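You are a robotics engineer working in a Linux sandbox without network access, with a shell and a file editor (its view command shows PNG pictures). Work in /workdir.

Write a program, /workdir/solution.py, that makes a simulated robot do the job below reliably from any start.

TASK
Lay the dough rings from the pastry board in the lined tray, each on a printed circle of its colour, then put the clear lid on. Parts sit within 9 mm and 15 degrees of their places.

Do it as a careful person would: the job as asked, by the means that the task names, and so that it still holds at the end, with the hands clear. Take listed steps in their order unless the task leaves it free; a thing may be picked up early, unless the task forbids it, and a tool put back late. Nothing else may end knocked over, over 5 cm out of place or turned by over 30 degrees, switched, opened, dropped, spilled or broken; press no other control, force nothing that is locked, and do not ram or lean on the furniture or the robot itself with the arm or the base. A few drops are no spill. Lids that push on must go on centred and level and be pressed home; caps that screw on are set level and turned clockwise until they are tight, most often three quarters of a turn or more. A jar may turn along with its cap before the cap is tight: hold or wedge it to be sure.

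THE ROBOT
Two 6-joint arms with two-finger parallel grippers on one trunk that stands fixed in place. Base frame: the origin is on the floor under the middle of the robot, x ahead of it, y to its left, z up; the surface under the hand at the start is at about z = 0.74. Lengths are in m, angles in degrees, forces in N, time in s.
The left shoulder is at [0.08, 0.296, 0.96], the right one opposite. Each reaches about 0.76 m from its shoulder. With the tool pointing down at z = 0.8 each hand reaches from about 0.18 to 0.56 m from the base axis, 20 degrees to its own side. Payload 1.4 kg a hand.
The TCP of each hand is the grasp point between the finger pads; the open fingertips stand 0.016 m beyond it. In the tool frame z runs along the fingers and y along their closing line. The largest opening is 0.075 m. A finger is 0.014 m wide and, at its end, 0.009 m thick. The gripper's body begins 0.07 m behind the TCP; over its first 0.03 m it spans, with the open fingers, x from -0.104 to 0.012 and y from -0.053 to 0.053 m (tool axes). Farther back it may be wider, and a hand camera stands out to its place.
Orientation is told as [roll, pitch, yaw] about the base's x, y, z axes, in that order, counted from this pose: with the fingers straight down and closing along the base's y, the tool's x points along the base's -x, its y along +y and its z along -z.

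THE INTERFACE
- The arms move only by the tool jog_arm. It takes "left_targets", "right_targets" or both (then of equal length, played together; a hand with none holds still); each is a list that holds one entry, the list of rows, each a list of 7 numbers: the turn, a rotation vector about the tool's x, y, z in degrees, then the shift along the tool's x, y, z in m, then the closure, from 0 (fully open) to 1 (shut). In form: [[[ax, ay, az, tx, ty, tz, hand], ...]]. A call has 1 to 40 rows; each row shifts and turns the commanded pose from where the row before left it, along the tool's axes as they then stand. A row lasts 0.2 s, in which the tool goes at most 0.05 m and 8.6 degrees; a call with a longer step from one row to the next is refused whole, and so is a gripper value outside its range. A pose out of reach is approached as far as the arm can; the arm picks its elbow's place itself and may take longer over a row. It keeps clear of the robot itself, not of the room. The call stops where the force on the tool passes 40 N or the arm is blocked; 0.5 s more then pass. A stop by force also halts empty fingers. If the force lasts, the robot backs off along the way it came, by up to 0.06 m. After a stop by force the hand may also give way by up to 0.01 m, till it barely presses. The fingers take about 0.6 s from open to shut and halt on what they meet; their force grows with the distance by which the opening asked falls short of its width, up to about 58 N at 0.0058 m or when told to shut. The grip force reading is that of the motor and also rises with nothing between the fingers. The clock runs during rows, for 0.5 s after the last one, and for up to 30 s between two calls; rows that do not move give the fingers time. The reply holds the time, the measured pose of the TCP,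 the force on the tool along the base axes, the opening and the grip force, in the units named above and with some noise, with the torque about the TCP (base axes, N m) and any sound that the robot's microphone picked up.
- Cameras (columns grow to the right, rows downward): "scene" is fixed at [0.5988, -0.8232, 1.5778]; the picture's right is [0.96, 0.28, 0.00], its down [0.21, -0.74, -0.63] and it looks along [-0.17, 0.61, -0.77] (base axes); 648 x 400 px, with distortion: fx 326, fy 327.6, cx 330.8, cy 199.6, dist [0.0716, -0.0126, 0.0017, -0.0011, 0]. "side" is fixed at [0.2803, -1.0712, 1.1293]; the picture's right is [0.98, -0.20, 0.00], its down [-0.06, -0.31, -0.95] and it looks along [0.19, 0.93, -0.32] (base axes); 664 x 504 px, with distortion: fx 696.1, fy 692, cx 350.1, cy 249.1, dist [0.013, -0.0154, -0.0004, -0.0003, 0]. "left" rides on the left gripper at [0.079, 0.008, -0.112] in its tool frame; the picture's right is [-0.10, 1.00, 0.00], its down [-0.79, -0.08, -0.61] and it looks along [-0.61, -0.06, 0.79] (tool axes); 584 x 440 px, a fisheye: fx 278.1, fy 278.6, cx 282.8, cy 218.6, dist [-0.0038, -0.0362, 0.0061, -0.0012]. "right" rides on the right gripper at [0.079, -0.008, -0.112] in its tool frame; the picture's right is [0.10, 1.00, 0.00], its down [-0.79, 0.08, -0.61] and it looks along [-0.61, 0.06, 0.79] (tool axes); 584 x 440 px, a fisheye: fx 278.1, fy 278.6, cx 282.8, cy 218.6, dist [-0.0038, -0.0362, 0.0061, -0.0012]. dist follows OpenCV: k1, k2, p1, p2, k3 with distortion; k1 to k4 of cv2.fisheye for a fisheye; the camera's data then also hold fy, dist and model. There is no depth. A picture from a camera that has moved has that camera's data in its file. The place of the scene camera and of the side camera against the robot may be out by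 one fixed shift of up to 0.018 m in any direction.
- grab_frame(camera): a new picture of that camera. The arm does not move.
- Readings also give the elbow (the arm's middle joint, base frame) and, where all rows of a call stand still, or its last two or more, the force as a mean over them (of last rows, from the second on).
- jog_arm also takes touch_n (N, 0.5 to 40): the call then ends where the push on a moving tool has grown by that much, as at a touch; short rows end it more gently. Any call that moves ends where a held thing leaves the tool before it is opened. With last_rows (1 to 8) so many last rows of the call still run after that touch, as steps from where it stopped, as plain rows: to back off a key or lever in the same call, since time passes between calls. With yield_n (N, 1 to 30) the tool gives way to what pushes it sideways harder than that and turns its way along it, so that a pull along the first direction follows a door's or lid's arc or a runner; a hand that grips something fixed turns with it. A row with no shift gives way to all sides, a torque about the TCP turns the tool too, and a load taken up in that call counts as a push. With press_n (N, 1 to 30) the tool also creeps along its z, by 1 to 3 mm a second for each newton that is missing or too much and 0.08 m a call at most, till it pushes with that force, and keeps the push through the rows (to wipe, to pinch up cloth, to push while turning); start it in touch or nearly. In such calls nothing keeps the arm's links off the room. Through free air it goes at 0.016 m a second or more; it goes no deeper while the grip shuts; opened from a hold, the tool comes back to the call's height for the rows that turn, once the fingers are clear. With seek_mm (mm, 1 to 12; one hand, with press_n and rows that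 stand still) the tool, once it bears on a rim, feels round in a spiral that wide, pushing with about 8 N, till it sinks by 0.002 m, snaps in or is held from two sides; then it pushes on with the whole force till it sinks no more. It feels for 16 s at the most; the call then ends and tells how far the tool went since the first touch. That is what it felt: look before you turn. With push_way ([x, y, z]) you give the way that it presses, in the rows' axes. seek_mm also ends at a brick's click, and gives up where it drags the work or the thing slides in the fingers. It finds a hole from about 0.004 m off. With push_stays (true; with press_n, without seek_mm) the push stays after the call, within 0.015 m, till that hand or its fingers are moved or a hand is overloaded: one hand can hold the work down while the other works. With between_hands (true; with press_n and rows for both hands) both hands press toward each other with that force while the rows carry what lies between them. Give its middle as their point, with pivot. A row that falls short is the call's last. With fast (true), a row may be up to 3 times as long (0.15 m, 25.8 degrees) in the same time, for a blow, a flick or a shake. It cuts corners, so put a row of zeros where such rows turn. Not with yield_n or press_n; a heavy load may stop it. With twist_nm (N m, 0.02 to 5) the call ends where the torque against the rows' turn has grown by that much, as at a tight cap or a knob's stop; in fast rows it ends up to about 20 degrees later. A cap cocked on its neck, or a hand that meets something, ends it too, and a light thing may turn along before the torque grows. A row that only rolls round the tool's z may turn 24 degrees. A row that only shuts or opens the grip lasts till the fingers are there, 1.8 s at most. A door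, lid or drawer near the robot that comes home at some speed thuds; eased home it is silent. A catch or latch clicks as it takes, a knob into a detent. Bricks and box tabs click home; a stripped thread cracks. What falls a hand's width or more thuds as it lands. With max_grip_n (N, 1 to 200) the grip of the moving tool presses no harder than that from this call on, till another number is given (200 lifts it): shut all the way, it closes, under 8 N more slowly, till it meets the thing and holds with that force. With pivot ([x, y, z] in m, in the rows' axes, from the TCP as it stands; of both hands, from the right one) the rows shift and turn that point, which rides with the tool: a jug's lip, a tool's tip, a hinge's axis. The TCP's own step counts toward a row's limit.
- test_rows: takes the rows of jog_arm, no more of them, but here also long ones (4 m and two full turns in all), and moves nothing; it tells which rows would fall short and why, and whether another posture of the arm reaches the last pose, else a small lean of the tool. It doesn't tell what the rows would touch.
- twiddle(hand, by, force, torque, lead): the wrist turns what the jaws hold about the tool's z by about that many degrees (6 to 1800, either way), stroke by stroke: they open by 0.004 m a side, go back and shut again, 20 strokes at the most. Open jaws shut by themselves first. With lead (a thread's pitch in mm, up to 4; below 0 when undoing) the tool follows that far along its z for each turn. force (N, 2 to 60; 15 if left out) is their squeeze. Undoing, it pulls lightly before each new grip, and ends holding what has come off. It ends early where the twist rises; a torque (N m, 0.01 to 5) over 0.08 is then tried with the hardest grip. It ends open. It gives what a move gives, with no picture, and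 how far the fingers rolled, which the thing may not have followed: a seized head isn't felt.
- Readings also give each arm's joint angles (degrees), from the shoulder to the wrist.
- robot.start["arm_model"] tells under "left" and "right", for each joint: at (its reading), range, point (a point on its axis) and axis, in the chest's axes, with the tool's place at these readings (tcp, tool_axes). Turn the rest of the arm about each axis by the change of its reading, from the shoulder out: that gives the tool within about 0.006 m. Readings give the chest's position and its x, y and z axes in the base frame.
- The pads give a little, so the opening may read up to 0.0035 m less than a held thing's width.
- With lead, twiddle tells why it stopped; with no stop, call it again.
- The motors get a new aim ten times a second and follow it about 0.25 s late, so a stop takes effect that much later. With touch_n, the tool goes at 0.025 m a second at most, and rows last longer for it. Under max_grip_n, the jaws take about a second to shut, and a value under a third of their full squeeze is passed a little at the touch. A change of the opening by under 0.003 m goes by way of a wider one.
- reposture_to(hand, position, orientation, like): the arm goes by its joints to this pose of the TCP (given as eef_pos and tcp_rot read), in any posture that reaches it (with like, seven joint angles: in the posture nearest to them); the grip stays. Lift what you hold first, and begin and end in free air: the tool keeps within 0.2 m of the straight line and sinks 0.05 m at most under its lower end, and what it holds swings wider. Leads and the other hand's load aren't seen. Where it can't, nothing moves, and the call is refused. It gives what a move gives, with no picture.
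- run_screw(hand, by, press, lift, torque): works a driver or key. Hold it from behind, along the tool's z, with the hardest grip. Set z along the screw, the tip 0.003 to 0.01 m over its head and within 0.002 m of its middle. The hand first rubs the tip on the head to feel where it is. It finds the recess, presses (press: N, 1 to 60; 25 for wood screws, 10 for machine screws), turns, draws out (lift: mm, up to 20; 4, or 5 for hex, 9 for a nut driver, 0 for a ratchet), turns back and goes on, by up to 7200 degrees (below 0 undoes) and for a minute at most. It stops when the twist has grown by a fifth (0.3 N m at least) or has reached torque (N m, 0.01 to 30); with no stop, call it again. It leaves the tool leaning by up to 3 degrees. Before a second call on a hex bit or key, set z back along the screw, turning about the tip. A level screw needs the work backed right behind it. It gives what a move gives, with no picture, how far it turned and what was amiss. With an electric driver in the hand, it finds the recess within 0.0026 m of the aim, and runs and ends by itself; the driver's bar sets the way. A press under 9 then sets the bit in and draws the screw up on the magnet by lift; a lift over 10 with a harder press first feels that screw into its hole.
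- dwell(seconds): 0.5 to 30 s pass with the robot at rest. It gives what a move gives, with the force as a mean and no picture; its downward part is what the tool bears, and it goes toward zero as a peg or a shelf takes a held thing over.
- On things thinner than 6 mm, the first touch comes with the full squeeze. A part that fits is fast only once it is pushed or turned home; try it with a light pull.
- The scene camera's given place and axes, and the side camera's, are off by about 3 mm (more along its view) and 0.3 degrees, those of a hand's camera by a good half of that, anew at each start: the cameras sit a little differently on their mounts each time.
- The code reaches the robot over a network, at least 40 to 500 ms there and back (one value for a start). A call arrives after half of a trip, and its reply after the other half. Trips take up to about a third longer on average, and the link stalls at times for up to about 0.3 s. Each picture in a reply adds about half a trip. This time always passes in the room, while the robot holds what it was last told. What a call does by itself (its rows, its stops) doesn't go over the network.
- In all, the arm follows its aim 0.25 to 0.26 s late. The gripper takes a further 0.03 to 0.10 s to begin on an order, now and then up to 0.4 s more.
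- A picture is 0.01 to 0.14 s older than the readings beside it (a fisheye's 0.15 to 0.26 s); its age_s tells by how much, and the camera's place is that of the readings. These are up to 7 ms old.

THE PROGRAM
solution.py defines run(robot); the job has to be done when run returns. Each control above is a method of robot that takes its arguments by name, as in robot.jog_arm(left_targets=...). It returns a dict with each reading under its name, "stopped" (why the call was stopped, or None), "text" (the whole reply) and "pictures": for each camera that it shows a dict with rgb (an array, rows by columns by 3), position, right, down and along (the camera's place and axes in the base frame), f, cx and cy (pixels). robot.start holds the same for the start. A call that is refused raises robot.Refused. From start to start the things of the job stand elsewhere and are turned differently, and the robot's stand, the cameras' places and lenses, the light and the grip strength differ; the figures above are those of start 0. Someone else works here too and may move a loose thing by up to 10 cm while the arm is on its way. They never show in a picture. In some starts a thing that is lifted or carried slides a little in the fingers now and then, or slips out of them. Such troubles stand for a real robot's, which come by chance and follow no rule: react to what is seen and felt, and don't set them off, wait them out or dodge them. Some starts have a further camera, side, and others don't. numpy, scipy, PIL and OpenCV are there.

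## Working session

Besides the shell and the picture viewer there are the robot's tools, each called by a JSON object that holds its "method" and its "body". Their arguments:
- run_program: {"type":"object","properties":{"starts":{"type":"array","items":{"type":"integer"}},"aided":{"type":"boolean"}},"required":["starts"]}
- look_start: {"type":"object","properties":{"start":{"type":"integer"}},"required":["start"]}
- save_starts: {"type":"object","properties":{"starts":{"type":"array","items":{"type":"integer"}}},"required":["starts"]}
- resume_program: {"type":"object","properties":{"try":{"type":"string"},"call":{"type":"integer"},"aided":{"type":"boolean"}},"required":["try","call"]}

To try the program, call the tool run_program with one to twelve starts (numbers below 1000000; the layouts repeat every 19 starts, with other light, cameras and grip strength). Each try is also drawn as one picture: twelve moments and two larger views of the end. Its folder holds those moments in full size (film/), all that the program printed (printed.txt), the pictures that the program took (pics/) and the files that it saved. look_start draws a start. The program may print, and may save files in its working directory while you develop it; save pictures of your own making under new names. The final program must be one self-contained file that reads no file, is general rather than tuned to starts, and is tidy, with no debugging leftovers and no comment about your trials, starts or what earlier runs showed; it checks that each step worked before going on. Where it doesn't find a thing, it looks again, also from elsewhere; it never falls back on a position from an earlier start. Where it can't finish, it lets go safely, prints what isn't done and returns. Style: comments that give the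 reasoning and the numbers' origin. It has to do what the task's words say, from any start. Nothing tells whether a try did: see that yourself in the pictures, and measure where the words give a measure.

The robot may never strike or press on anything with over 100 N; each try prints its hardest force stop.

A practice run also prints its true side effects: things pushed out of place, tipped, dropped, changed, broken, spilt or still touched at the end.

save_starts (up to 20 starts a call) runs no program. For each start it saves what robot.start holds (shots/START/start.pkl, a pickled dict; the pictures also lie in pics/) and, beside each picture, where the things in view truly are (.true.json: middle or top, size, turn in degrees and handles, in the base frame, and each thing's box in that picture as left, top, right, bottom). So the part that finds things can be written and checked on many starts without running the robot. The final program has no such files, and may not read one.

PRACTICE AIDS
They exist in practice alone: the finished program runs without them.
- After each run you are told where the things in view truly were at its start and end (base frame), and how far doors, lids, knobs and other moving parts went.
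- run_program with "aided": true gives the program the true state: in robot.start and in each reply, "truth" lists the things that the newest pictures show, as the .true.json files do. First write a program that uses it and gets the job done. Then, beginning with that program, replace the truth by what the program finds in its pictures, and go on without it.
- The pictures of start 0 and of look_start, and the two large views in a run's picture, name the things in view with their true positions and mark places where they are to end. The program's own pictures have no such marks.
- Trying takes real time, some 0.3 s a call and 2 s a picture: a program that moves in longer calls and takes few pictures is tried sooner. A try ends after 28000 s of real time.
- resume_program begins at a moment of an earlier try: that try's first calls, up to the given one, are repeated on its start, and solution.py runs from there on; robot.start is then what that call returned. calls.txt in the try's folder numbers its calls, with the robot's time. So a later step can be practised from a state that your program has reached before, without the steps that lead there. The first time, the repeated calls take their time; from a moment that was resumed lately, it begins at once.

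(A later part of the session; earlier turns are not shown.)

```bash
cd /workdir && cat src/d_arm.py src/e_planner.py
```

```text
# ---------------------------------------------------------------- arms

# By how much the command must lead each joint, in degrees: a constant, a part by the way it turns (its
# friction), and both again per metre of the hand's lever beyond the usual.  These are starting values.
LEAD = np.array([[0, -0.1, -0.1, 0.05, 0, 0], [0.3, 1.3, 0.85, 0.6, 0.55, 0.57], [0] * 6, [0, 2, 0, 3, 0, 0]]).T * DEG
LEAD_DOUBT = np.array([0.15, 0.12, 1.0, 1.0]) * DEG
USUAL_LEVER = np.array([0, 0.35, 0.25, 0.05, 0, 0])
STICKING = np.array([0.1, 0.18, 0.2, 0.18, 0.14, 0.14]) * DEG   # scatter of where a joint comes to rest
GENTLE_GRIP = 8   # N: a ring weighs about 0.2 N, and dough is soft
LID_GRIP = 40     # N: enough to keep the wide lid from swinging about the jaws


class Setback(Exception):
    """A step did not work out; the job goes on from a new look."""


def camera_pose(picture):
    axes = np.stack([picture["right"], picture["down"], picture["along"]], 1)
    return pose(Rotation.from_matrix(axes).as_matrix(), picture["position"])


class Arm:
    """Moves one arm to true poses, and looks through its camera."""

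    def __init__(self, robot, hand, belief):
        self.robot, self.hand, self.belief = robot, hand, belief
        self.side = 1 if hand == "right" else -1
        self.command = self.read_pose(robot.start)   # rows are steps from the commanded pose, so it is tracked
        self.command_known = False
        self.q, self.last_way = inverse(self.side, self.command), np.zeros(6)
        self.opening, self.closure = robot.start[hand + "_opening"], 0.0
        picture = robot.start["pictures"].get(hand) or self.picture()
        self.mount = np.linalg.inv(self.command) @ camera_pose(picture)
        self.greys = [grey_of(picture["rgb"])]
        self.lead, self.lead_spread = LEAD.copy(), np.tile(np.diag(LEAD_DOUBT**2), (6, 1, 1))

    @property
    def tool(self):
        return self.belief.tool(self.side, self.q, self.last_way)

    def read_pose(self, reply):
        turned = Rotation.from_euler("xyz", reply[self.hand + "_tcp_rot"], degrees=True).as_matrix()
        return pose(turned @ heading(0, 0), reply[self.hand + "_eef_pos"])

    def note(self, q):
        """Take new joint readings; a joint that moved has its backlash on the side of its command."""
        travel = np.abs(q - self.q)
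        pull = np.clip((inverse(self.side, self.command) - q) / (0.1 * DEG), -1, 1)
        self.last_way = np.where(travel > 0.15 * DEG, pull, self.last_way)
        self.belief.arm_moved(self.side, travel)
        self.q = q

    def read(self, reply):
        self.opening = reply[self.hand + "_opening"]
        joints = np.delete(reply[self.hand + "_joint angles"], 2) * DEG
        self.note(joints_near(self.side, self.read_pose(reply), joints))

    def fix_command(self):
        """After a stop the command is only roughly known; a move by the joints to that pose makes it exact."""
        if self.command_known:
            return
        angles = Rotation.from_matrix(self.command[:3, :3] @ heading(0, 0)).as_euler("xyz", degrees=True)
        try:
            self.read(self.robot.reposture_to(hand=self.hand, position=self.command[:3, 3].tolist(), orientation=angles.tolist()))
            self.command_known = True
        except self.robot.Refused:
            pass   # too near something; it is tried again before the next journey

    def picture(self):
        return self.robot.grab_frame(camera=self.hand)["pictures"][self.hand]

    def view(self):
        """A new picture, without the parts that the gripper covers."""
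        for _ in range(4):   # a picture is older than its pose, so the arm has to be at rest
            before, picture = forward(self.side, self.q)[0], self.picture()
            tool = camera_pose(picture) @ np.linalg.inv(self.mount)
            self.note(joints_near(self.side, tool, self.q))
            rotation, shift = difference(before, tool)
            if np.linalg.norm(shift) < 0.002 and np.linalg.norm(rotation) < 0.4 * DEG:
                break
            self.read(self.robot.dwell(seconds=0.5))
        camera = self.belief.camera(self)
        if camera[2, 3] > TABLE_Z + 0.25:   # from lower down, board or paper would fill the view
            self.greys.append(grey_of(picture["rgb"]))
        view = View(picture, np.median(self.greys, 0), camera)
        for part in (*finger_points(self.opening), BODY_POINTS):
            view.hide(carry(self.tool, part))
        return view

    def send(self, rows, **options):
        reply = self.robot.jog_arm(**{self.hand + "_targets": [rows]}, **options)
        self.read(reply)
        trouble = reply["stopped"] or next((key for key in reply if "out of reach" in key), None)
        if trouble:
            self.command, self.command_known = self.read_pose(reply), False
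            raise Setback(f"the {self.hand} arm stopped: {trouble}")

    def set_opening(self, opening):
        self.closure = float(np.clip(1 - opening / FULL_OPENING, 0, 1))

    def grip(self, opening, force=GENTLE_GRIP):
        self.set_opening(opening)
        self.send([[0.0] * 6 + [self.closure]] * 2, max_grip_n=force)

    def lead_terms(self, q, way):
        lever = self.belief.joint_errors(self.side, q, 0)[1] - USUAL_LEVER
        return np.stack([np.ones(6), way, lever, way * lever], 1)

    def learn_lead(self, way, moved):
        """Refine each moved joint's lead from where it came to rest (recursive least squares)."""
        lag, terms = inverse(self.side, self.command) - self.q, self.lead_terms(self.q, way)
        if self.q[2] < STRAIGHT_ELBOW + 25 * DEG:   # there the command's share of each joint is uncertain
            moved = moved & (1, 0, 0, 0, 1, 1)
        for j in np.flatnonzero(moved):
            self.lead_spread[j] += np.diag((0.1 * LEAD_DOUBT) ** 2)
            cross = self.lead_spread[j] @ terms[j]
            gain = cross / (terms[j] @ cross + STICKING[j] ** 2)
            self.lead[j] += gain * np.clip(lag[j] - self.lead[j] @ terms[j], -3 * STICKING[j], 3 * STICKING[j])
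            self.lead_spread[j] -= np.outer(gain, cross)

    def follow(self, path, free=True):
        """Lead the joints along a path of readings (backlash aside).

        Friction holds a joint until its command is up to 1.5 degrees ahead, a centimetre or two at the
        hand.  So each command leads by that much, changing sides a row before its joint turns back;
        the command of a joint that is to stay sits in the middle, where it can't creep.
        """
        backlash = self.belief.state[self.belief.part(self.side)][BACKLASH]
        stations, ways, way = [self.q + backlash * self.last_way], [], np.zeros(6)
        for q in path:
            step = q - stations[-1]
            moving = (step * way > 0) | (np.abs(step) > 0.08 * DEG)
            way = np.where(moving, np.sign(step), way)
            stations.append(np.where(moving, q, stations[-1]))
            ways.append(way)
        rows, commands, last = [], [self.command], inverse(self.side, self.command)
        for q, ahead in zip(stations, ways + [way]):
            lead = (self.lead * self.lead_terms(q, ahead)).sum(1) - backlash * np.where(ahead, ahead, self.last_way)
            q = np.clip(q + lead, JOINT_LOW, JOINT_HIGH)
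            rotation, shift = difference(commands[-1], forward(self.side, q)[0])
            # A row may go 0.05 m and 8.6 degrees.
            count = 1 + int(max(np.linalg.norm(shift) / 0.044, np.linalg.norm(rotation) / (7.5 * DEG)))
            for k in range(1, count + 1):
                commands.append(forward(self.side, last + (q - last) * k / count)[0])
                rotation, shift = difference(*commands[-2:])
                rows.append([*map(float, rotation / DEG), *map(float, shift), self.closure])
            last = q
        rows.append([0.0] * 6 + [self.closure])   # lets the arm come to rest before it is read
        for first in range(0, len(rows), 40):
            self.command = commands[min(first + 40, len(commands) - 1)]
            self.send(rows[first:first + 40])
        if free and self.command_known:
            self.learn_lead(way, (stations[-1] - stations[max(len(stations) - 5, 0)]) * way > 0.3 * DEG)

    def go(self, *goals, stride=0.028, free=True):
        """Go through true tool poses, easing in and out of each; stride is the mean length of a row."""
        path, here = [], self.tool
        for goal in goals:
            rotation, shift = difference(here, goal)
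            count = 2 + int(max(np.linalg.norm(shift) / stride, np.linalg.norm(rotation) / (4.5 * DEG)))
            for share in (1 - np.cos(np.linspace(0, np.pi, count + 1)[1:])) / 2:
                path.append(self.belief.readings_for(self.side, between(self.side, here, goal, share)))
            here = goal
        self.follow(path, free)

    def trim(self, goal, points=(GRASP,), across=0.0015, height=0.003):
        """Bring points of the tool to where `goal` has them.  Every joint that moves stops a little off,
        so only those are moved that gain more than they risk: mostly the wrist's.  Gives the miss in plan."""
        points, weights = np.array(points), np.array([1, 1, across / height])
        for tries_left in range(4, -1, -1):
            at = carry(self.tool, points)
            miss = (carry(goal, points) - at) * weights
            if not tries_left or max(np.linalg.norm(miss[:, :2], axis=1).max(), np.abs(miss[:, 2]).max()) < across:
                break
            _, pivots, axes = forward(self.side, self.q)
            slopes = (np.cross(axes[:, None], at - pivots[:, None]) * weights).reshape(6, -1).T
            choices = []
            for used in itertools.product((0, 1), repeat=6):
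                part = slopes * used
                stay = len(points) * (0.0004 / DEG) ** 2   # a degree of turning counts like 0.4 mm of miss
                step = np.linalg.solve(part.T @ part + stay * np.eye(6), part.T @ miss.ravel())
                left = np.square(miss.ravel() - part @ step).sum() + stay * step @ step + np.square(part * STICKING).sum()
                choices.append((left, used, step))
            _, used, step = min(choices, key=lambda choice: choice[0])
            if not any(used):
                break
            start = self.q + self.belief.state[self.belief.part(self.side)][BACKLASH] * self.last_way
            self.follow([start + 0.7 * step, start + step])
        return np.linalg.norm(miss[:, :2], axis=1).max()


# ---------------------------------------------------------------- choosing grasps

# Beyond 46 degrees of tilt the camera would meet the table; yaws count from the arm's own direction.
TILTS = np.r_[-30:31:6, 34:47:3] * DEG
YAWS = np.arange(-72, 73, 6) * DEG
CARRY_Z = TRAY_TOP_Z + 0.04   # a carried ring clears the tray's rim by 3 cm
NO_WAY = 1e3


class Grasps:
    """Every tilt and yaw with which one arm could hold a ring at one place, and what speaks against each."""

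    def __init__(self, belief, arm, point, but=None):
        reach = point - column_of(arm.side)
        self.rotations = heading(np.arctan2(reach[1], reach[0]) + YAWS, TILTS[:, None])
        tools = aim(point, self.rotations)
        self.cost = reach_cost(belief, arm, tools)
        self.cost += ((TILTS[:, None] - 12 * DEG) / (25 * DEG)) ** 2 + (YAWS / (60 * DEG)) ** 2
        self.room = np.zeros(self.cost.shape)
        if (able := self.cost < NO_WAY).any():
            self.room[able], crowding = room_for_hand(belief, arm, tools[able], 2 * RING_RADIUS + 0.008, point[2], but)
            self.cost[able] += crowding
        self.by_tilt = self.cost.min(1)

    def best(self, tilt_costs):
        """The best grasp given a further cost for each tilt: its cost, tool axes and opening."""
        cost = self.cost + tilt_costs[:, None]
        index = np.unravel_index(cost.argmin(), cost.shape)
        # The room beside each finger is shared between its inner and its outer face.
        gap = np.clip((self.room[index] + 0.004) / 2, 0.0035, 0.011)
        return cost[index], self.rotations[index], 2 * (RING_RADIUS + gap)


def tilt_change_cost(tilts, held_at):
    """A ring set down at another tilt than it was taken with lands on its edge; a few degrees do no harm."""
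    change = np.abs(tilts - held_at)
    return np.where(change < 10 * DEG, (change / (4 * DEG)) ** 2, NO_WAY)


def reach_cost(belief, arm, tools):
    """The joints need room for the command's lead, down there and above; a near straight elbow steers badly."""
    low, high = (belief.readings_for(arm.side, raised(tools, by)) for by in (-0.003, 0.06))
    margin = np.minimum(np.minimum(low, high) - JOINT_LOW, JOINT_HIGH - np.maximum(low, high)).min(-1)
    bend = low[..., 2] + belief.state[belief.part(arm.side)][OFFSET][2] - STRAIGHT_ELBOW
    cost = 2 * ramp(margin, 8 * DEG, 0) ** 2 + 5 * ramp(bend, 35 * DEG, 8 * DEG) ** 2
    cost += 3 * ramp(low[..., 0], 50 * DEG, 65 * DEG) ** 2   # across the trunk
    return np.where((margin > 1.5 * DEG) & (bend > 9 * DEG) & (low[..., 0] < 65 * DEG), cost, NO_WAY)


def way_to_draw(belief, arm, ring):
    """How an arm can draw a ring nearer that lies too far out for a grasp: (cost, first pose, last pose) or None.

    Rolled a quarter turn, the camera is beside the hand and no longer under it, so the hand can lie
    flatter and reaches 7 cm farther.  The shut fingertips then go into the ring's hole.
    """
    place = belief.place(ring)
    reach = place - column_of(arm.side)
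    azimuth = np.arctan2(reach[1], reach[0])
    tilt, roll = np.meshgrid(np.arange(42, 65, 2) * DEG, np.array([-90, 90]) * DEG)
    rotations = heading(azimuth, tilt.ravel(), roll.ravel())
    tip = np.array([0, 0, 0.016])
    tools = aim(place + 0.006 * UP, rotations, tip)
    costs = reach_cost(belief, arm, tools) + room_for_hand(belief, arm, tools, 0, place[2] - 0.004, ring)[1]
    if costs.min() >= NO_WAY:
        return None
    first, ways = tools[costs.argmin()], []
    for angle, length in itertools.product(np.arange(-40, 41, 20) * DEG, np.arange(0.04, 0.17, 0.02)):
        track = -np.linspace(0.01, length, 8)[:, None] * turn(2, azimuth + angle)[:, 0]
        if room_at(belief, place + track - 0.004 * UP, place[2], ring).min() > RING_RADIUS + 0.008:
            along = pose(np.tile(first[:3, :3], (len(track), 1, 1)), first[:3, 3] + track)
            cost = room_for_hand(belief, arm, along, 0, place[2] - 0.004, ring)[1].max() - costs.min()
            ways.append((max(cost, 0) + Grasps(belief, arm, place + track[-1], ring).cost.min() + 15 * length + 4 * angle**2, along[-1]))
    if not ways:
        return None
    cost, last = min(ways, key=lambda way: way[0])
    return costs.min() + cost, first, last


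def room_at(belief, points, waist, but=None):
    """About how far each point is from the things that stand higher than a ring lying with its middle at `waist`."""
    z, room = points[..., 2], np.full(points.shape[:-1], 0.05)
    middle = points.reshape(-1, 3).mean(0)
    for ring in belief.rings:
        place = belief.place(ring)
        if ring is not but and place[2] > waist - 0.013 and np.linalg.norm(place - middle) < 0.25:
            beside = np.linalg.norm(points[..., :2] - place[:2], axis=-1) - RING_RADIUS
            room = np.minimum(room, np.maximum(beside, z - place[2] - TUBE_HEIGHT))
    if belief.board and waist < BOARD_Z + 0.002:
        room = np.minimum(room, np.maximum(box_distance(points, belief.board), z - BOARD_Z))
    if belief.cell_colours is not None:
        outside = box_distance(points, belief.tray_box())
        off_slope = 0.5 * (z - TRAY_FLOOR_Z) - 0.87 * (outside + TRAY_WALL)   # its walls rise at 60 degrees
        room = np.minimum(room, np.max([outside, z - TRAY_TOP_Z, off_slope], 0))
    return room


def room_for_hand(belief, arm, tools, opening, waist, but=None):
    """The fingers' room at each tool pose, and a cost for all parts of the hand that come near something."""
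    fingers = carry(tools, finger_points(opening).reshape(-1, 3))
    bulk = carry(tools, np.r_[BODY_POINTS, arm.mount[:3, 3] + CAMERA_CUBE])
    finger_room = room_at(belief, fingers, waist, but).min(-1)
    bulk_room = np.minimum(room_at(belief, bulk, waist, but), bulk[..., 2] - waist + TUBE_HEIGHT).min(-1)
    hand = np.concatenate([fingers, bulk], -2)
    # The robot's own deck ends at x = 0.15 and z = 0.85, and the arms stand on it in columns 7 cm in radius.
    own_room = np.minimum(np.maximum(hand[..., 0] - 0.15, hand[..., 2] - 0.83),
                          np.linalg.norm(np.abs(hand[..., :2]) - COLUMN[:2], axis=-1) - 0.07).min(-1)
    # A wall may stand a hand's width beyond the outermost ring; the cameras can't tell how near.
    wall_room = belief.outermost + 0.08 - hand[..., 1].max(-1)
    cost = (np.maximum(0.008 - finger_room, 0) / 0.0035) ** 2 + (np.maximum(0.018 - bulk_room, 0) / 0.006) ** 2
    cost += (np.maximum(0.035 - own_room, 0) / 0.008) ** 2 + (np.maximum(0.02 - wall_room, 0) / 0.01) ** 2
    return finger_room, np.where((bulk_room > 0.001) & (own_room > 0.012), cost, NO_WAY)
```

```bash
cd /workdir && cat src/f_job.py; cat dev/x1.py; cat dev/wrap.py; cat dev/lib.py; cat build.sh
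```

```text
# ---------------------------------------------------------------- the job

# Survey stations as (azimuth toward the robot's middle, radius, hand's yaw from radial, tilt), in degrees
# and m.  The yaws differ so that the wrist's errors show.  The left hand keeps inside its own shoulder.
SURVEY = {"right": [(25, 0.27, -10, -5), (5, 0.36, 15, 3), (15, 0.46, -25, 12), (45, 0.44, -15, 12), (55, 0.36, 15, 0)],
          "left": [(45, 0.38, 10, 3), (50, 0.27, -10, -6), (10, 0.24, 25, -8), (8, 0.36, 30, 3), (10, 0.5, 15, 18),
                   (28, 0.52, -15, 20)]}
SURVEY_Z = 0.93
RELAY_COST = 4   # what setting a ring down and taking it anew counts, beside the costs of the grasps


class Held:
    """The ring in a hand: its middle and axis in tool axes, and the tilt at which it lies level."""

    def __init__(self, arm, ring, place):
        self.arm, self.ring = arm, ring
        self.middle = carry(np.linalg.inv(arm.tool), place) * (1, 0, 1)   # the jaws centre it
        self.axis = arm.tool[2, :3].copy()
        self.tilt = np.arctan2(-self.axis[0], -self.axis[2])


class Job:
    def __init__(self, robot):
        self.belief = Belief()
        self.arms = [Arm(robot, hand, self.belief) for hand in ("right", "left")]
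        self.active = None
        self.held = None

    # -- getting about

    def station(self, arm, azimuth, radius, yaw, tilt, z=SURVEY_Z):
        azimuth, yaw = arm.side * azimuth * DEG, arm.side * yaw * DEG
        while True:   # drawn in until the elbow is well bent
            position = column_of(arm.side) * (1, 1, 0) + radius * turn(2, azimuth)[:, 0] + z * UP
            tool, radius = pose(heading(azimuth + yaw, tilt * DEG), position), radius - 0.01
            if inverse(arm.side, tool)[2] > STRAIGHT_ELBOW + 28 * DEG:
                return tool

    def rise(self, arm):
        """The poses that lift a hand straight up to carrying height, if it is lower."""
        short = CARRY_Z - carry(arm.tool, GRASP)[2]
        return [raised(arm.tool, short)] if short > 0.012 else []

    def park(self, arm):
        """High and close to its own column, where the other arm can pass."""
        arm.go(*self.rise(arm), self.station(arm, -30 if arm.side > 0 else 0, 0.27, 0, 25, 1.13), stride=0.035)

    def travel(self, arm, goal):
        """Go to a pose over the things; the other arm first gets out of the way."""
        if self.active is not arm:
            self.park(next(other for other in self.arms if other is not arm))
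            self.active = arm
        if not arm.command_known:
            arm.go(*self.rise(arm), arm.tool if not self.rise(arm) else self.rise(arm)[0])
            arm.fix_command()
        arm.go(*self.rise(arm), goal)

    def look(self, arm):
        view = arm.view()
        if self.held and self.held.arm is arm:
            self.check_held(view)
        self.belief.see(arm, view)
        return view

    def look_at(self, point, swing=0):
        """Look at a point from above with the nearer arm, or the one that is busy."""
        arm = self.held.arm if self.held else min(self.arms, key=lambda a: np.linalg.norm(point - column_of(a.side)))
        reach = point - column_of(arm.side)
        azimuth = np.clip(arm.side * np.arctan2(reach[1], reach[0]) / DEG + swing, 0 if arm.side < 0 else -40, 60)
        radius = np.clip(np.hypot(*reach[:2]) - 0.04, 0.24, 0.54)
        self.travel(arm, self.station(arm, azimuth, radius, -swing, np.interp(radius, (0.24, 0.4, 0.54), (-8, 2, 20))))
        return self.look(arm)

    def survey(self, round_number=0):
        """Look over the whole table; later rounds stand a little differently."""
        for arm in self.arms:
            for azimuth, radius, yaw, tilt in SURVEY[arm.hand]:
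                shift = round_number % 3
                self.travel(arm, self.station(arm, azimuth + 4 * shift, radius, yaw * (1 - shift), tilt + 2 * shift))
                self.look(arm)
        self.belief.rest_rings()

    def find_tray(self):
        for swing in (0, -12, 12, -24):
            if self.belief.cell_colours is None and self.belief.tray_hint is not None:
                self.look_at(self.belief.tray_hint, swing)
        if self.belief.cell_colours is None:
            raise Setback("the tray was not found")

    # -- one ring

    def check_held(self, view):
        """Find the ring in the hand anew, as it may have slid, and leave it out of the picture."""
        held, tool = self.held, self.held.arm.tool
        axis = tool[:3, :3] @ held.axis
        expected = carry(tool, held.middle)
        clear, view.clear = view.clear, np.ones_like(view.clear)
        seeds = [expected + tool[:3, :3] @ step for step in ((0, 0, 0), (0, 0, 0.006), (0.006, 0, 0), (-0.006, 0, 0))]
        fits = [fit for seed in seeds if (fit := view.fit_ring(held.ring.colour, seed, axis))]
        view.clear = clear
        if fits:
            change = max(fits, key=lambda fit: fit[1])[0] - expected
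            sight = unit(expected - view.eye)
            if np.linalg.norm(change) < 0.005:   # its size gives the range to 2 mm only, less well than the grasp did
                change -= 0.7 * (change @ sight) * sight
            held.middle = held.middle + change @ tool[:3, :3]
        view.hide(view.ring_outline(carry(tool, held.middle), axis)[0])

    def pick(self, arm, ring, tilt_costs):
        belief = self.belief
        planned = belief.place(ring)
        _, rotation, opening = Grasps(belief, arm, planned, ring).best(tilt_costs)
        arm.set_opening(opening)
        self.travel(arm, raised(aim(planned, rotation), max(CARRY_Z - planned[2], 0.04)))
        for height in (0.025, 0.004):
            self.look(arm)
            if ring not in belief.rings or np.linalg.norm(belief.place(ring) - planned) > 0.01:
                raise Setback("a ring is not where it was")
            goal = aim(belief.place(ring), rotation)
            arm.go(raised(goal, height), stride=0.012)
        arm.trim(raised(goal, 0.003), across=0.002)
        arm.go(raised(arm.tool, goal[2, 3] - arm.tool[2, 3] - 0.001), free=False)
        place = belief.place(ring)
        arm.grip(0)
        belief.hand_was_at(place)
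        if not 0.04 < arm.opening < 0.056:
            arm.grip(opening)
            raise Setback(f"the jaws closed to {arm.opening:.3f} m, not on a ring")
        belief.forget(ring)
        self.held = Held(arm, ring, place)

    def lay(self, target):
        """Set the held ring down at target(), which follows the belief as the pictures refine it."""
        held, arm, belief = self.held, self.held.arm, self.belief
        planned = target()
        cost, rotation, opening = Grasps(belief, arm, planned).best(tilt_change_cost(TILTS, held.tilt))
        self.travel(arm, raised(aim(planned, rotation, held.middle), CARRY_Z - planned[2]))
        for height in (0.025, 0.004):
            self.look(arm)
            if belief.cell_colours is None or not self.free_for_ring(target()):
                raise Setback("the place for a ring has moved or is taken")
            goal = aim(target(), rotation, held.middle)
            arm.go(raised(goal, height), stride=0.012)
        arm.trim(raised(goal, 0.003), [held.middle])
        arm.go(raised(arm.tool, goal[2, 3] - arm.tool[2, 3]), free=False)
        place = carry(arm.tool, held.middle) * (1, 1, 0) + planned[2] * UP
        arm.grip(opening)
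        self.held = None
        held.ring.layings += 1
        belief.hand_was_at(place)
        belief.add(held.ring, place, (0.003, 0.003, 0.0015))
        arm.go(*self.rise(arm), stride=0.015)
        self.look(arm)

    def draw_nearer(self, ring):
        belief = self.belief
        ways = [(*way, arm) for arm in self.arms if (way := way_to_draw(belief, arm, ring))]
        if not ways:
            raise Setback("a ring lies out of reach")
        _, first, last, arm = min(ways, key=lambda way: way[0])
        planned = belief.place(ring)
        arm.set_opening(0)
        self.travel(arm, raised(first, CARRY_Z - planned[2]))
        for height in (0.03, 0.012):
            self.look(arm)
            if ring not in belief.rings or np.linalg.norm(belief.place(ring) - planned) > 0.01:
                raise Setback("a ring is not where it was")
            goal = pose(first[:3, :3], first[:3, 3] + belief.place(ring) - planned)
            arm.go(raised(goal, height), stride=0.012)
        arm.trim(raised(goal, 0.012), [(0, 0, 0.016)], across=0.003, height=0.006)
        # The outstretched arm gives about 5 mm for a newton, so aiming 12 mm low presses lightly.
        arm.go(raised(goal, -0.012), stride=0.01, free=False)
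        arm.go(raised(last, -0.012), stride=0.008, free=False)
        belief.forget(ring)
        belief.add(ring, planned + (last - first)[:3, 3], (0.008, 0.008, 0.001))
        arm.go(*self.rise(arm), stride=0.015)
        self.look(arm)

    # -- the lid

    def find_lid(self, near=None):
        """The lid's pose, on the table or on the tray.  It is sought near a place first, then all round."""
        arm = self.arms[0]
        stations = [self.station(arm, *s) for s in ((-20, 0.3, 10, 0), (-30, 0.42, 20, 8), (0, 0.36, 0, 3), (-45, 0.3, 25, 0))]
        for station in [None] * (near is not None) + stations:
            if station is None:
                view = self.look_at(near)
            else:
                self.travel(arm, station)
                view = self.look(arm)
            for z in (TABLE_Z + LID_LIP, TRAY_TOP_Z):
                lid = view.spot_lid(z)
                if lid is not None and (lid := view.fit_lid(lid, (0.02, 0.02, 0.02, 0.05, 0.05, 0.1))) is not None:
                    return lid
        raise Setback("the lid was not found")

    def lid_seat(self, lid):
        """Where the lid belongs, turned whichever way round is nearer to how it lies."""
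        middle, yaw, _ = self.belief.tray_box()
        seat = pose(turn(2, yaw), (*middle, TRAY_TOP_Z + 0.0015))
        return seat if seat[:3, 0] @ lid[:3, 0] > 0 else seat @ pose(turn(2, np.pi), 0)

    def carry_lid(self, lid):
        belief = self.belief
        handle = np.array([0, 0, 0.013])
        # The grasp, in the lid's axes: the jaws close across the handle, at a tilt that reaches both places.
        grasps = aim(handle, heading(np.array([0, np.pi])[:, None], np.arange(0, 37, 4) * DEG)).reshape(-1, 4, 4)
        costs = np.array([sum(reach_cost(belief, arm, at @ grasps) for at in (lid, self.lid_seat(lid)))
                          + 3 * grasps[:, 0, 2] ** 2 + (arm.side < 0) for arm in self.arms])
        if costs.min() >= NO_WAY:
            raise Setback("the lid lies out of reach")
        which, grasp = np.unravel_index(costs.argmin(), costs.shape)
        arm, grasp = self.arms[which], grasps[grasp]
        arm.set_opening(0.055)
        self.travel(arm, raised(lid @ grasp, 0.09))
        for height in (0.03, 0.001):
            lid = self.look(arm).fit_lid(lid, (0.01, 0.01, 0.004, 0.015, 0.015, 0.05))
            if lid is None:
                raise Setback("the lid is not where it was")
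            arm.go(raised(lid @ grasp, height), stride=0.012)
        arm.trim(lid @ grasp, across=0.002)
        arm.grip(0, LID_GRIP)
        if not 0.013 < arm.opening < 0.026:
            raise Setback(f"the jaws closed to {arm.opening:.3f} m, not on the lid's handle")

        def lid_in_hand(guess, doubt):
            """The lid's pose in tool axes, measured anew: it may sag or slide in the fingers."""
            before = arm.tool
            view = arm.view()
            belief.see(arm, view)
            seen = view.fit_lid(arm.tool @ guess, doubt)
            if seen is None:
                raise Setback("the lid is not as it should be in the hand")
            return np.linalg.inv(arm.tool) @ seen

        doubt = (0.005, 0.002, 0.003, 0.03, 0.08, 0.04)
        in_hand = lid_in_hand(np.linalg.inv(arm.tool) @ lid, doubt)
        over = LID_LIP + 0.035
        arm.go(raised(arm.tool, self.lid_seat(lid)[2, 3] + over - lid[2, 3]), stride=0.012)
        for height in (over, LID_LIP + 0.015, LID_LIP + 0.003):
            in_hand = lid_in_hand(in_hand, doubt)
            if belief.cell_colours is None:
                raise Setback("the tray has moved")
            arm.go(raised(self.lid_seat(lid), height) @ np.linalg.inv(in_hand), stride=0.015)
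        in_hand = lid_in_hand(in_hand, doubt)
        goal = self.lid_seat(lid) @ np.linalg.inv(in_hand)
        arm.trim(raised(goal, LID_LIP + 0.002), carry(in_hand, [(0.1, 0, 0), (-0.1, 0, 0)]), across=0.002, height=0.005)
        arm.go(raised(goal, -0.006), stride=0.006, free=False)
        arm.grip(0.05)
        arm.go(raised(arm.tool, 0.07), stride=0.015)

    # -- what to do next

    def free_for_ring(self, point, but=None, gap=-0.004):
        return all(np.linalg.norm((self.belief.place(ring) - point)[:2]) > 2 * RING_RADIUS + gap
                   for ring in self.belief.rings if ring is not but)

    def seat_of(self, cell):
        return self.belief.cells()[cell] + TUBE_HEIGHT * UP

    def loose_rings(self):
        """Rings that don't lie on a circle of their colour.  Half of the task's 9 mm is allowed, since the
        pictures err too; after two tries a little more."""
        belief, loose = self.belief, []
        for ring in belief.rings:
            off = belief.place(ring) - self.seat_of(belief.cell_colours == ring.colour)
            if np.linalg.norm(off[:, :2], axis=1).min() > (0.0045 if ring.layings < 3 else 0.007) or off[0, 2] > 0.004:
                loose.append(ring)
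        return loose

    def cell_for(self, ring):
        """Its own circle if it lies near one, else the farthest free one of its colour: then the camera,
        which hangs low behind the hand at long reach, passes over empty paper."""
        belief = self.belief
        cells = [cell for cell in np.flatnonzero(belief.cell_colours == ring.colour) if self.free_for_ring(self.seat_of(cell), ring)]
        own = [cell for cell in cells if ring in belief.rings and np.linalg.norm(self.seat_of(cell) - belief.place(ring)) < 0.03]
        return max(own or cells, key=lambda cell: self.seat_of(cell)[0], default=None)

    def resting_places(self, but=None):
        """Flat, free places between the arms where a ring can wait: on the board, or else on the table."""
        places = []
        for x, y in itertools.product(np.arange(0.3, 0.6, 0.035), np.arange(-0.06, 0.25, 0.035)):
            point = np.array([x, y, 0])
            edge = box_distance(point, self.belief.board) if self.belief.board else 1
            if (edge < -0.032 or edge > 0.055) and box_distance(point, self.belief.tray_box()) > 0.06:
                point[2] = self.belief.level_at(point)[0] + TUBE_HEIGHT
                if self.free_for_ring(point, but, gap=0.015):
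                    places.append(point)
        return places

    def plan(self, rings):
        """The best next move as (cost, arm, ring, cost of each tilt at its goal, cell or None, resting place or None)."""
        belief, memory = self.belief, {}

        def by_tilt(arm, point, but=None):
            key = arm.side, tuple(point), but
            if key not in memory:
                memory[key] = Grasps(belief, arm, point, but).by_tilt
            return memory[key]

        def onward(costs):
            """For each tilt of taking, the least cost of setting down."""
            return (costs + tilt_change_cost(TILTS, TILTS[:, None])).min(1)

        moves, places = [], self.resting_places()
        for ring in rings:
            cell = self.cell_for(ring)
            in_hand = ring not in belief.rings
            near_goal = None if in_hand or box_distance(belief.place(ring), belief.tray_box()) > 0 else ring
            laying = [onward(by_tilt(arm, self.seat_of(cell), near_goal)) if cell is not None else 0 * TILTS for arm in self.arms]
            first = 0 if cell is None else -30 * self.seat_of(cell)[0]
            for arm, direct in zip(self.arms, laying):
                if in_hand and arm is not self.held.arm:
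                    continue
                taking = (np.where(np.arange(len(TILTS)) == np.abs(TILTS - self.held.tilt).argmin(), 0, NO_WAY) if in_hand
                          else by_tilt(arm, belief.place(ring), ring))
                if taking.min() >= NO_WAY:
                    continue
                extra = first + 3 * ring.failures + 0.7 * (arm is not self.active)
                if cell is not None and (cost := (taking + direct).min()) < NO_WAY:
                    moves.append((cost + extra, arm, ring, direct, cell, None))
                for place in places if cell is not None or near_goal or in_hand else []:
                    resting = onward(by_tilt(arm, place))
                    later = min((by_tilt(other, place) + costs).min() for other, costs in zip(self.arms, laying))
                    if (cost := (taking + resting).min() + later) < NO_WAY:
                        moves.append((cost + RELAY_COST + extra + (place[2] < BOARD_Z + 0.002), arm, ring, resting, None, place))
        return min(moves, key=lambda move: move[0], default=None)

    def move_one(self):
        """Carry one ring a step toward its circle.  False if there is none to move."""
        move = self.plan([self.held.ring] if self.held else self.loose_rings())
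        if move is None:
            return False
        _, arm, ring, tilt_costs, cell, place = move
        try:
            if not self.held:
                self.pick(arm, ring, tilt_costs)
            self.lay(lambda: place if cell is None else self.seat_of(cell))
        except Setback:
            ring.failures += 1
            raise
        return True

def run(robot):
    job=Job(robot); job.survey(); job.find_tray()
    B=job.belief; ev(B.board,B.state[TRAY]*1000)
    far=sorted(B.rings,key=lambda r:-min(np.linalg.norm((B.place(r)-column_of(s))[:2]) for s in(1,-1)))[0]
    try:
        p=B.place(far); ev('DRAW',p*1000); job.draw_nearer(far); ev('drawn',B.place(far)*1000 if far in B.rings else None)
    except Setback as e: ev('SETBACK',e)
    for i in range(4):
        try: job.move_one()
        except Setback as e: ev('SETBACK',e)
    lid=job.find_lid(); ev('lid',lid[:3,3]*1000,Rotation.from_matrix(lid[:3,:3]).as_rotvec()/DEG)
    job.carry_lid(lid)
    lid=job.find_lid(B.cells().mean(0)); ev('lid',*[a*k for a,k in zip(difference(job.lid_seat(lid),lid),(1/DEG,1000))])

# ================= development logging (not part of the final program)
import pickle, time, traceback
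LOG=[]; EV=[]
np.set_printoptions(precision=1,suppress=True,linewidth=220)
class Rec:
    def __init__(s,r): s._r=r; s.start=r.start; s.Refused=r.Refused; s.t=0; s.truth=r.start.get('truth'); s.n=0
    def __getattr__(s,n):
        f=getattr(s._r,n)
        def call(**k):
            r=f(**k); s.n+=1; s.t=r.get('time_s',s.t); s.last=r
            if r.get('truth'): s.truth=r['truth']
            LOG.append((n,k,r)); return r
        return call
def ev(*a): EV.append(' '.join(['%3d %5.0f'%(ROB.n,ROB.t),*map(str,a)]))
def _patch():
    see,match,pick,lay,trim,follow,chk,grip,plan=Belief.see,Belief.match,Job.pick,Job.lay,Arm.trim,Arm.follow,Job.check_held,Arm.grip,Job.plan
    info={}
    def match2(s,*a):
        r=match(s,*a); info['m']=(len(r),len(a[-1])); return r
    def see2(s,arm,view):
        T0=arm.tool; old={r:s.place(r) for r in s.rings}; info['m']=None
        SNAP.append(dict(n=ROB.n,hand=arm.hand,q=arm.q.copy(),way=arm.last_way.copy(),opening=arm.opening,cam0=view.camera,grey=np.median(arm.greys,0),rings=[(r.colour,s.place(r)) for r in s.rings],clear=np.packbits(view.clear>0)))
        see(s,arm,view); SNAP[-1].update(cam=view.camera,tool=arm.tool,cells=s.cells(),board=s.board)
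        ch=['+%d%s'%(r.colour,(s.place(r)*1000).round()) for r in s.rings if r not in old]+['-%d%s'%(r.colour,(p*1000).round()) for r,p in old.items() if r not in s.rings]+['~%d%s'%(r.colour,(s.place(r)-p)*1000) for r,p in old.items() if r in s.rings and np.linalg.norm(s.place(r)-p)>.003 and len(SNAP)>11]
        ev('  see',arm.hand[0],info['m'],len(s.rings),'T' if s.cell_colours is not None else '-',(arm.tool[:3,3]-T0[:3,3])*1000,*ch)
    def pick2(s,arm,ring,tc):
        g=Grasps(s.belief,arm,s.belief.place(ring),ring); c,R,o=g.best(tc)
        ev('PICK',arm.hand,COLOURS[ring.colour],(s.belief.place(ring)*1000).round(),'cost %.1f'%c,'yaw/tilt',round(np.arctan2(-R[0,1],R[1,1])/DEG),round(np.arctan2(-R[2,0],-R[2,2])/DEG),'open %.0f'%(o*1000)); pick(s,arm,ring,tc); ev('  held',s.held.middle*1000,'%.0f'%(s.held.tilt/DEG))
    def lay2(s,target):
        h=s.held; c,R,o=Grasps(s.belief,h.arm,target()).best(tilt_change_cost(TILTS,h.tilt))
        ev('LAY',(target()*1000).round(),'cost %.1f'%c,'yaw/tilt',round(np.arctan2(-R[0,1],R[1,1])/DEG),round(np.arctan2(-R[2,0],-R[2,2])/DEG),'open %.0f'%(o*1000)); lay(s,target)
        ev('  laid off',(s.belief.place(h.ring)-target())*1000 if h.ring in s.belief.rings else 'lost')
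    def trim2(s,goal,points=(GRASP,),**k):
        m=lambda:(carry(s.tool,np.array(points))-carry(goal,np.array(points))).ravel()*1000
        a=m(); n=ROB.n; r=trim(s,goal,points,**k); ev('  trim',a,'->',m(),ROB.n-n); return r
    def follow2(s,path,free=True):
        q0=s.q.copy(); follow(s,path,free); bl=s.belief.state[s.belief.part(s.side)][BACKLASH]
        MOVES.append(dict(n=ROB.n,hand=s.hand,q0=q0,q=s.q.copy(),goal=path[-1],cmd=inverse(s.side,s.command),miss=s.q+bl*s.last_way-path[-1],free=free,rows=len(path),way=s.last_way.copy()))
    def chk2(s,view):
        h=s.held; m=h.middle.copy(); T=h.arm.tool; c=view.clear; view.clear=np.ones_like(c); f=view.fit_ring(h.ring.colour,carry(T,m),T[:3,:3]@h.axis); view.clear=c
        chk(s,view); ev('  inhand',(carry(np.linalg.inv(T),f[0])*1000,round(f[1],2)) if f else None,'->',h.middle*1000)
    def grip2(s,*a,**k):
        grip(s,*a,**k); ev('  grip',s.opening,ROB.last[s.hand+'_grip_force'],'at',carry(s.tool,GRASP)*1000)
    def plan2(s,rings):
        t=time.process_time(); r=plan(s,rings); ev('plan',len(rings),'%.1fs'%(time.process_time()-t),r and '%.1f'%r[0]); return r
    Belief.see,Belief.match,Job.pick,Job.lay,Arm.trim,Arm.follow,Job.check_held,Arm.grip,Job.plan=see2,match2,pick2,lay2,trim2,follow2,chk2,grip2,plan2
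SNAP=[]; MOVES=[]
_run=run
def run(robot):
    global ROB
    ROB=Rec(robot); _patch()
    try: _run(ROB)
    except Exception: EV.append(traceback.format_exc()); print(traceback.format_exc()[-1500:])
    finally:
        open('events.txt','w').write('\n'.join(EV)+'\n')
        for n,k,r in LOG:
            for p in r.get('pictures',{}).values(): p['rgb']=cv2.imencode('.png',p['rgb'])[1]
        pickle.dump(dict(start=robot.start,log=LOG,snap=SNAP,moves=MOVES),open('log.pkl','wb'))
_fl=View.fit_lid
def _fl2(s,lid,doubt):
    r=_fl(s,lid,doubt); ev('  fitlid',*((r[:3,3]*1000,Rotation.from_matrix(r[:3,:3]).as_rotvec()/DEG,'change',difference(lid,r)[1]*1000,difference(lid,r)[0]/DEG) if r is not None else ('none',))); return r
View.fit_lid=_fl2
_wd=way_to_draw
def way_to_draw(b,arm,ring):
    r=_wd(b,arm,ring); ev('  way',arm.hand,*(('%.1f'%r[0],r[1][:3,3]*1000,r[2][:3,3]*1000,Rotation.from_matrix(r[1][:3,:3]).as_euler('ZYZ',degrees=True),b.readings_for(arm.side,r[1])/DEG) if r else ())); return r
import sys,pickle,time,glob
exec(''.join(open(f).read() for f in sorted(glob.glob('/workdir/src/[a-z]_*.py'))))
np.set_printoptions(precision=2,suppress=True,linewidth=220)
def loadrun(run):
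    L=pickle.load(open(f'/workdir/runs/{run}/log.pkl','rb'))
    return L
def pic(L,n):
    r=L['log'][n-1][2]; p=dict(list(r['pictures'].values())[0]); p['rgb']=cv2.imdecode(p['rgb'],1); return p
def snapview(L,s,final=True):
    p=pic(L,s['n']); v=View(p,s['grey'],s['cam' if final else 'cam0']); v.clear=np.unpackbits(s['clear'])[:v.clear.size].reshape(v.clear.shape).astype(np.float32); v.rgb=p['rgb']; return v
def show(ims,name='a',per=3,scale=1):
    ims=list(ims)
    while len(ims)%per and len(ims)>per: ims.append(0*ims[0])
    m=np.vstack([np.hstack(ims[i:i+per]) for i in range(0,len(ims),per)])[...,::-1]
    cv2.imwrite(f'/workdir/view/{name}.png',cv2.resize(m,None,fx=scale,fy=scale,interpolation=cv2.INTER_AREA if scale<1 else cv2.INTER_CUBIC))
#!/bin/bash
# build.sh [experiment file]  -> solution.py with logging;  build.sh final -> plain
cd /workdir
if [ "$1" = final ]; then cat src/[a-z]_*.py > solution.py; else cat src/[a-z]_*.py $1 dev/wrap.py > solution.py; fi
python3 -m pyflakes solution.py 2>/dev/null; python3 -c "import ast;ast.parse(open('solution.py').read())"; wc -l solution.py
```

```bash
cd /workdir && ls runs/009_start12 && tail -n 75 runs/009_start12/events.txt | cut -c1-330
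```

```text
calls.txt
events.txt
film
film.png
log.pkl
pics
printed.txt
solution.py
 59   126   laid off [3.6 0.1 0. ]
 59   126 plan 14 0.9s -18.1
 59   126 PICK right cocoa [388. 147. 757.] cost 1.4 yaw/tilt 72 30 open 73
 61   133   see r (5, 5) 15 T [0.4 0.6 1. ]
 63   136   see r (2, 2) 15 T [0.3 0.4 0.6]
 64   138   trim [-0.5  0.2  0.7] -> [-0.5  0.2  0.7] 0
 66   144   grip 0.0498 11.7 at [388.  150.5 759.8]
 66   144   held [ 4.  -0.  10.1] 31
 66   144 LAY [ 648. -219.  752.] cost 0.6 yaw/tilt 8 30 open 73
 68   149   inhand (array([5.7, 1.6, 8.1]), np.float64(0.75)) -> [4.7 1.7 9.6]
 68   149   see r (9, 9) 14 T [0.9 2.1 0.1]
 70   152   inhand (array([5.6, 1.7, 7.8]), np.float64(0.73)) -> [4.8 1.8 8.9]
 70   152   see r (7, 7) 14 T [ 0.2 -0.2  0.3]
 72   157   trim [-6.9  1.4 -1.9] -> [0.2 1.1 0.4] 1
 74   160   grip 0.0729 0.3 at [ 653.7 -219.7  755.4]
 76   162   see r (9, 9) 15 T [-0.3 -1.4 -0.8]
 76   162   laid off [ 2.  -0.3  0.1]
 76   162 plan 13 1.1s -14.2
 76   162 PICK right cocoa [459. 221. 757.] cost 3.4 yaw/tilt 59 43 open 73
 78   169   see r (5, 5) 15 T [-1.   0.6  0.4]
 80   172   see r (3, 3) 15 T [-0. -0. -0.]
 81   175   trim [-1.4  0.7  2.6] -> [-1.4  0.7  2.6] 0
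 83   180   grip 0.049 10.9 at [458.1 223.6 759.5]
 83   180   held [ 3.2 -0.   9.3] 44
 83   180 LAY [ 588. -216.  752.] cost 1.6 yaw/tilt 21 43 open 73
 85   186   inhand (array([ 3.6,  2.2, 11.3]), np.float64(0.73)) -> [ 4.2  2.1 10.3]
 85   186   see r (8, 8) 14 T [-0.5  1.2  0.7]
 87   189   inhand (array([ 2.9,  2.4, 12.4]), np.float64(0.58)) -> [ 3.7  2.5 11.1]
 87   189   see r (4, 4) 14 T [-0.3  0.   0.3]
 88   191   trim [0.7 0.7 2.6] -> [0.7 0.7 2.6] 0
 90   194   grip 0.0726 0.0 at [ 591.4 -216.4  755.6]
 92   197   see r (8, 8) 15 T [ 0.3  0.2 -0.4]
 92   197   laid off [ 0.3 -0.9 -0.3]
 92   197 plan 12 1.1s -10.7
 92   197 PICK left cocoa [606. 217. 757.] cost 0.5 yaw/tilt -9 24 open 73
 95   208   see l (7, 7) 15 T [-0.3 -0.7 -0.3]
 97   211   see l (4, 4) 15 T [ 0.2 -0.3  0. ]
 99   216   trim [-2.4  0.8  0.2] -> [-0.8  0.9  0.1] 1
101   220   grip 0.0496 9.1 at [605.5 216.7 757.3]
101   220   held [0.6 0.  9.2] 24
101   220 LAY [405.  80. 757.] cost 0.2 yaw/tilt -33 24 open 67
103   224   inhand (array([ 0. ,  1.4, 14.7]), np.float64(0.58)) -> [ 0.   1.4 14.7]
103   224   see l (3, 3) 14 T [-0.7  1.2 -1.4]
105   227   inhand (array([ 1.2,  1.9, 10.3]), np.float64(0.67)) -> [-0.4  1.8 12.9]
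105   227   see l (2, 2) 14 T [-0.5  0.2 -0.4]
107   231   trim [-1.6  0.6  0.3] -> [-0.1  0.7  0.8] 1
109   234   grip 0.0667 0.1 at [401.   81.2 759. ]
111   237   see l (6, 6) 15 T [ 0.7 -0.8 -0.3]
111   237   laid off [-2.7  2.5 -0.3]
114   245   see r (7, 7) 15 T [ 0.7 -1.  -0.7]
114   245   fitlid [ 511.1 -502.7  749.3] [ 0.  -0.2 -3.1] change [-1.8  0.9 -0.2] [ 0.  -0.2 -0.1]
114   245 lid [ 511.1 -502.7  749.3] [ 0.  -0.2 -3.1]
116   250   see r (8, 8) 15 T [-0.   0.9  0.6]
116   250   fitlid [ 509.6 -503.   750.5] [-0.  -0.1 -3.2] change [-1.5 -0.4  1.2] [-0.1  0.1 -0.1]
118   253   see r (0, 0) 15 T [0. 0. 0.]
118   253   fitlid [ 509.5 -503.3  750.6] [-0.1 -0.1 -3.2] change [-0.1 -0.3  0.1] [-0.   0.1 -0. ]
119   256   trim [-0.3  0.4  1.2] -> [-0.3  0.4  1.2] 0
120   258   grip 0.0199 37.6 at [ 507.1 -502.5  761.7]
121   258   see r (0, 0) 15 T [0. 0. 0.]
121   258   fitlid [ 509.7 -502.5  750.5] [ 0.2 -0.1 -3.1] change [ 0.2  0.8 -0. ] [0.4 0.1 0.2]
123   262   see r (5, 5) 15 T [-0.1 -0.3 -1.4]
123   262   fitlid [ 501.  -497.2  809.9] [ 1.2  2.7 -3.1] change [0.1 0.3 0. ] [-0.2  0.   0. ]
125   268   see r (1, 8) 14 - [-0.4  0.1 -0.4] -1[ 590. -216.  752.]
125   268   fitlid [ 580.3 -216.   809.5] [-0.3  2.7 -2.6] change [ 0.   0.4 -3.9] [-0.   0.4 -0.1]
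Traceback (most recent call last):
  File "solution.py", line 1508, in run
    try: _run(ROB)
         ~~~~^^^^^
  File "solution.py", line 1454, in run
    job.carry_lid(lid)
    ~~~~~~~~~~~~~^^^^^
  File "solution.py", line 1342, in carry_lid
    raise Setback("the tray has moved")
<run_path>.Setback: the tray has moved
```

```bash
cd /workdir && tail -n 32 runs/009_start0/events.txt | cut -c1-300; grep -n -A12 DRAW runs/009_start0/events.txt | cut -c1-300;  grep -n -A12 DRAW runs/009_start12/events.txt | cut -c1-300
```

```text
101   198   inhand (array([ 4.1,  0.6, 10.6]), np.float64(0.52)) -> [ 4.2  0.5 10.6]
101   198   see r (10, 10) 14 T [-0.2 -0.2 -0.3]
103   201   inhand (array([ 3.5,  0.9, 11.9]), np.float64(0.56)) -> [ 4.   0.9 11.1]
103   201   see r (7, 7) 14 T [-0.3 -0.2 -0.2]
105   204   trim [-1.6  0.1  0.6] -> [-0.8 -0.7  1.2] 1
107   207   grip 0.0702 0.1 at [ 393.2 -206.9  755.3]
109   209   see r (11, 11) 15 T [ 0.5  0.1 -0.2]
109   209   laid off [-4.  -1.7 -0.4]
111   213   see r (7, 7) 15 T [-0.5  0.1  0.1]
111   213   fitlid [ 412.  -487.8  748.9] [-0.3 -0.1 -0.8] change [-0.2  0.8 -0.6] [-0.3 -0.1 -0.8]
111   213 lid [ 412.  -487.8  748.9] [-0.3 -0.1 -0.8]
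113   217   see r (10, 10) 15 T [-0.5 -0.1 -0.6]
113   217   fitlid [ 412.3 -488.   749.4] [-0.  -0.2 -0.8] change [ 0.2 -0.1  0.5] [ 0.2 -0.   0. ]
115   221   see r (4, 4) 15 T [-0.1  0.1  0.2]
115   221   fitlid [ 412.1 -487.7  750. ] [-0.1 -0.2 -0.8] change [-0.2  0.2  0.6] [-0.1 -0.   0. ]
116   223   trim [-0.9 -0.2  1.5] -> [-0.9 -0.2  1.5] 0
117   226   grip 0.0196 37.1 at [ 409.4 -487.6  760.7]
118   226   see r (1, 1) 15 T [-0.  0.  0.]
118   226   fitlid [ 411.4 -487.3  750.7] [-0.  -0.1 -0.8] change [-0.4  0.4  0.3] [ 0.  -0.  -0.1]
120   229   see r (10, 10) 15 T [ 0.3 -0.3 -0.4]
120   229   fitlid [ 410.  -486.3  817.5] [ 0.1  0.7 -0.8] change [ 0.1  0.1 -0.1] [-0.1 -0.   0. ]
122   235   see r (8, 8) 13 T [ 0.4  0.1 -0.5] -1[ 449. -207.  752.] -1[ 389. -207.  750.]
122   235   fitlid [ 450.6 -206.7  820.2] [ 0.2  0.4 -1.3] change [-0.1  0.2  0.1] [ 0.1  0.1 -0. ]
124   237   see r (8, 8) 13 T [-0.2 -0.8 -0.3]
124   237   fitlid [ 447.7 -208.   798. ] [-0.3  0.6 -1.1] change [-0.1 -0.  -0. ] [-0. -0.  0.]
126   239   see r (7, 7) 13 T [0.4 0.6 0.2]
126   239   fitlid [ 450.8 -206.9  793.2] [ 0.1 -0.4 -1.2] change [-0.1 -0.  -0. ] [0.  0.1 0. ]
126   239   trim [ 0.9 -0.8 -1.1  0.9 -0.2 -2.4] -> [ 0.9 -0.8 -1.1  0.9 -0.2 -2.4] 0
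128   244   grip 0.0498 0.1 at [ 445.2 -208.3  794.5]
131   248   see r (19, 19) 11 T [ 0.3 -0.2  0.4] -1[ 568. -208.  752.] -1[ 509. -207.  752.]
131   248   fitlid [ 447.8 -206.8  783.3] [ 0.1 -0.  -1.2] change [-28.4 -12.5  33.8] [ 0.1 -0.   7.8]
131   248 lid [ 0.1 -0.  -0.2] [-2.1 -0.4 -0.2]
13: 28    53 DRAW [690.8 156.2 747.5]
14- 28    53   way right
15- 28    53   way left 1.4 [680.3 158.6 765.4] [641.3 167.5 765.4] [-12.8 138.  -90. ] [ 7.5 65.9 67.1  6.9 87.7 87. ]
16- 32    62   see l (2, 2) 15 T [0.5 0.4 0.9]
17- 34    64   see l (1, 1) 15 T [-0.2 -0.  -0.5]
18- 35    66   trim [-2.6 -1.2 -2.9] -> [-2.6 -1.2 -2.9] 0
19- 39    73   see l (2, 2) 15 T [-2.3  0.8  0.5]
20- 39    73 drawn [654.1 165.2 747.5]
21- 39    73 plan 15 0.8s -16.2
22- 39    73 PICK right cocoa [499. -18. 757.] cost 0.0 yaw/tilt 33 12 open 73
23- 42    86   see r (12, 12) 15 T [ 0.7 -0.3 -0.4]
24- 44    88   see r (8, 8) 15 T [-0.7 -0.3 -0.4]
25- 47    94   trim [-6.3 -4.4 -3. ] -> [-0.3 -0.6  1.1] 2
13: 28    58 DRAW [780.2  93.  747.6]
14- 28    58   way right
15- 28    58   way left 1003.2 [766.4  96.9 760.7] [670.3 124.6 760.7] [-16. 116.  90.] [ 19.4  95.1  24.2  -2.9  93.5 -88.1]
16- 30    66   see l (1, 1) 15 T [ 1.3 -0.6  2.1]
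17- 34    71   see l (1, 1) 15 T [ 0.5  0.5 -0.2]
18- 35    73   trim [-1.5 -0.  -5.2] -> [-1.5 -0.  -5.2] 0
19- 39    82   see l (1, 2) 15 T [ 0.8  0.1 -1.7] +2[762.  99. 748.] -2[684. 121. 748.]
20- 39    82 drawn None
21- 39    82 plan 15 0.8s -17.7
22- 39    82 PICK right cocoa [458.  74. 757.] cost 2.8 yaw/tilt 55 40 open 66
23- 42    97   see r (5, 5) 15 T [ 2.2 -0.9  0.3]
24- 44    99   see r (6, 6) 15 T [ 0.   0.  -0.2]
25- 45   102   trim [-1.1 -0.5  0.1] -> [-1.1 -0.5  0.1] 0
```

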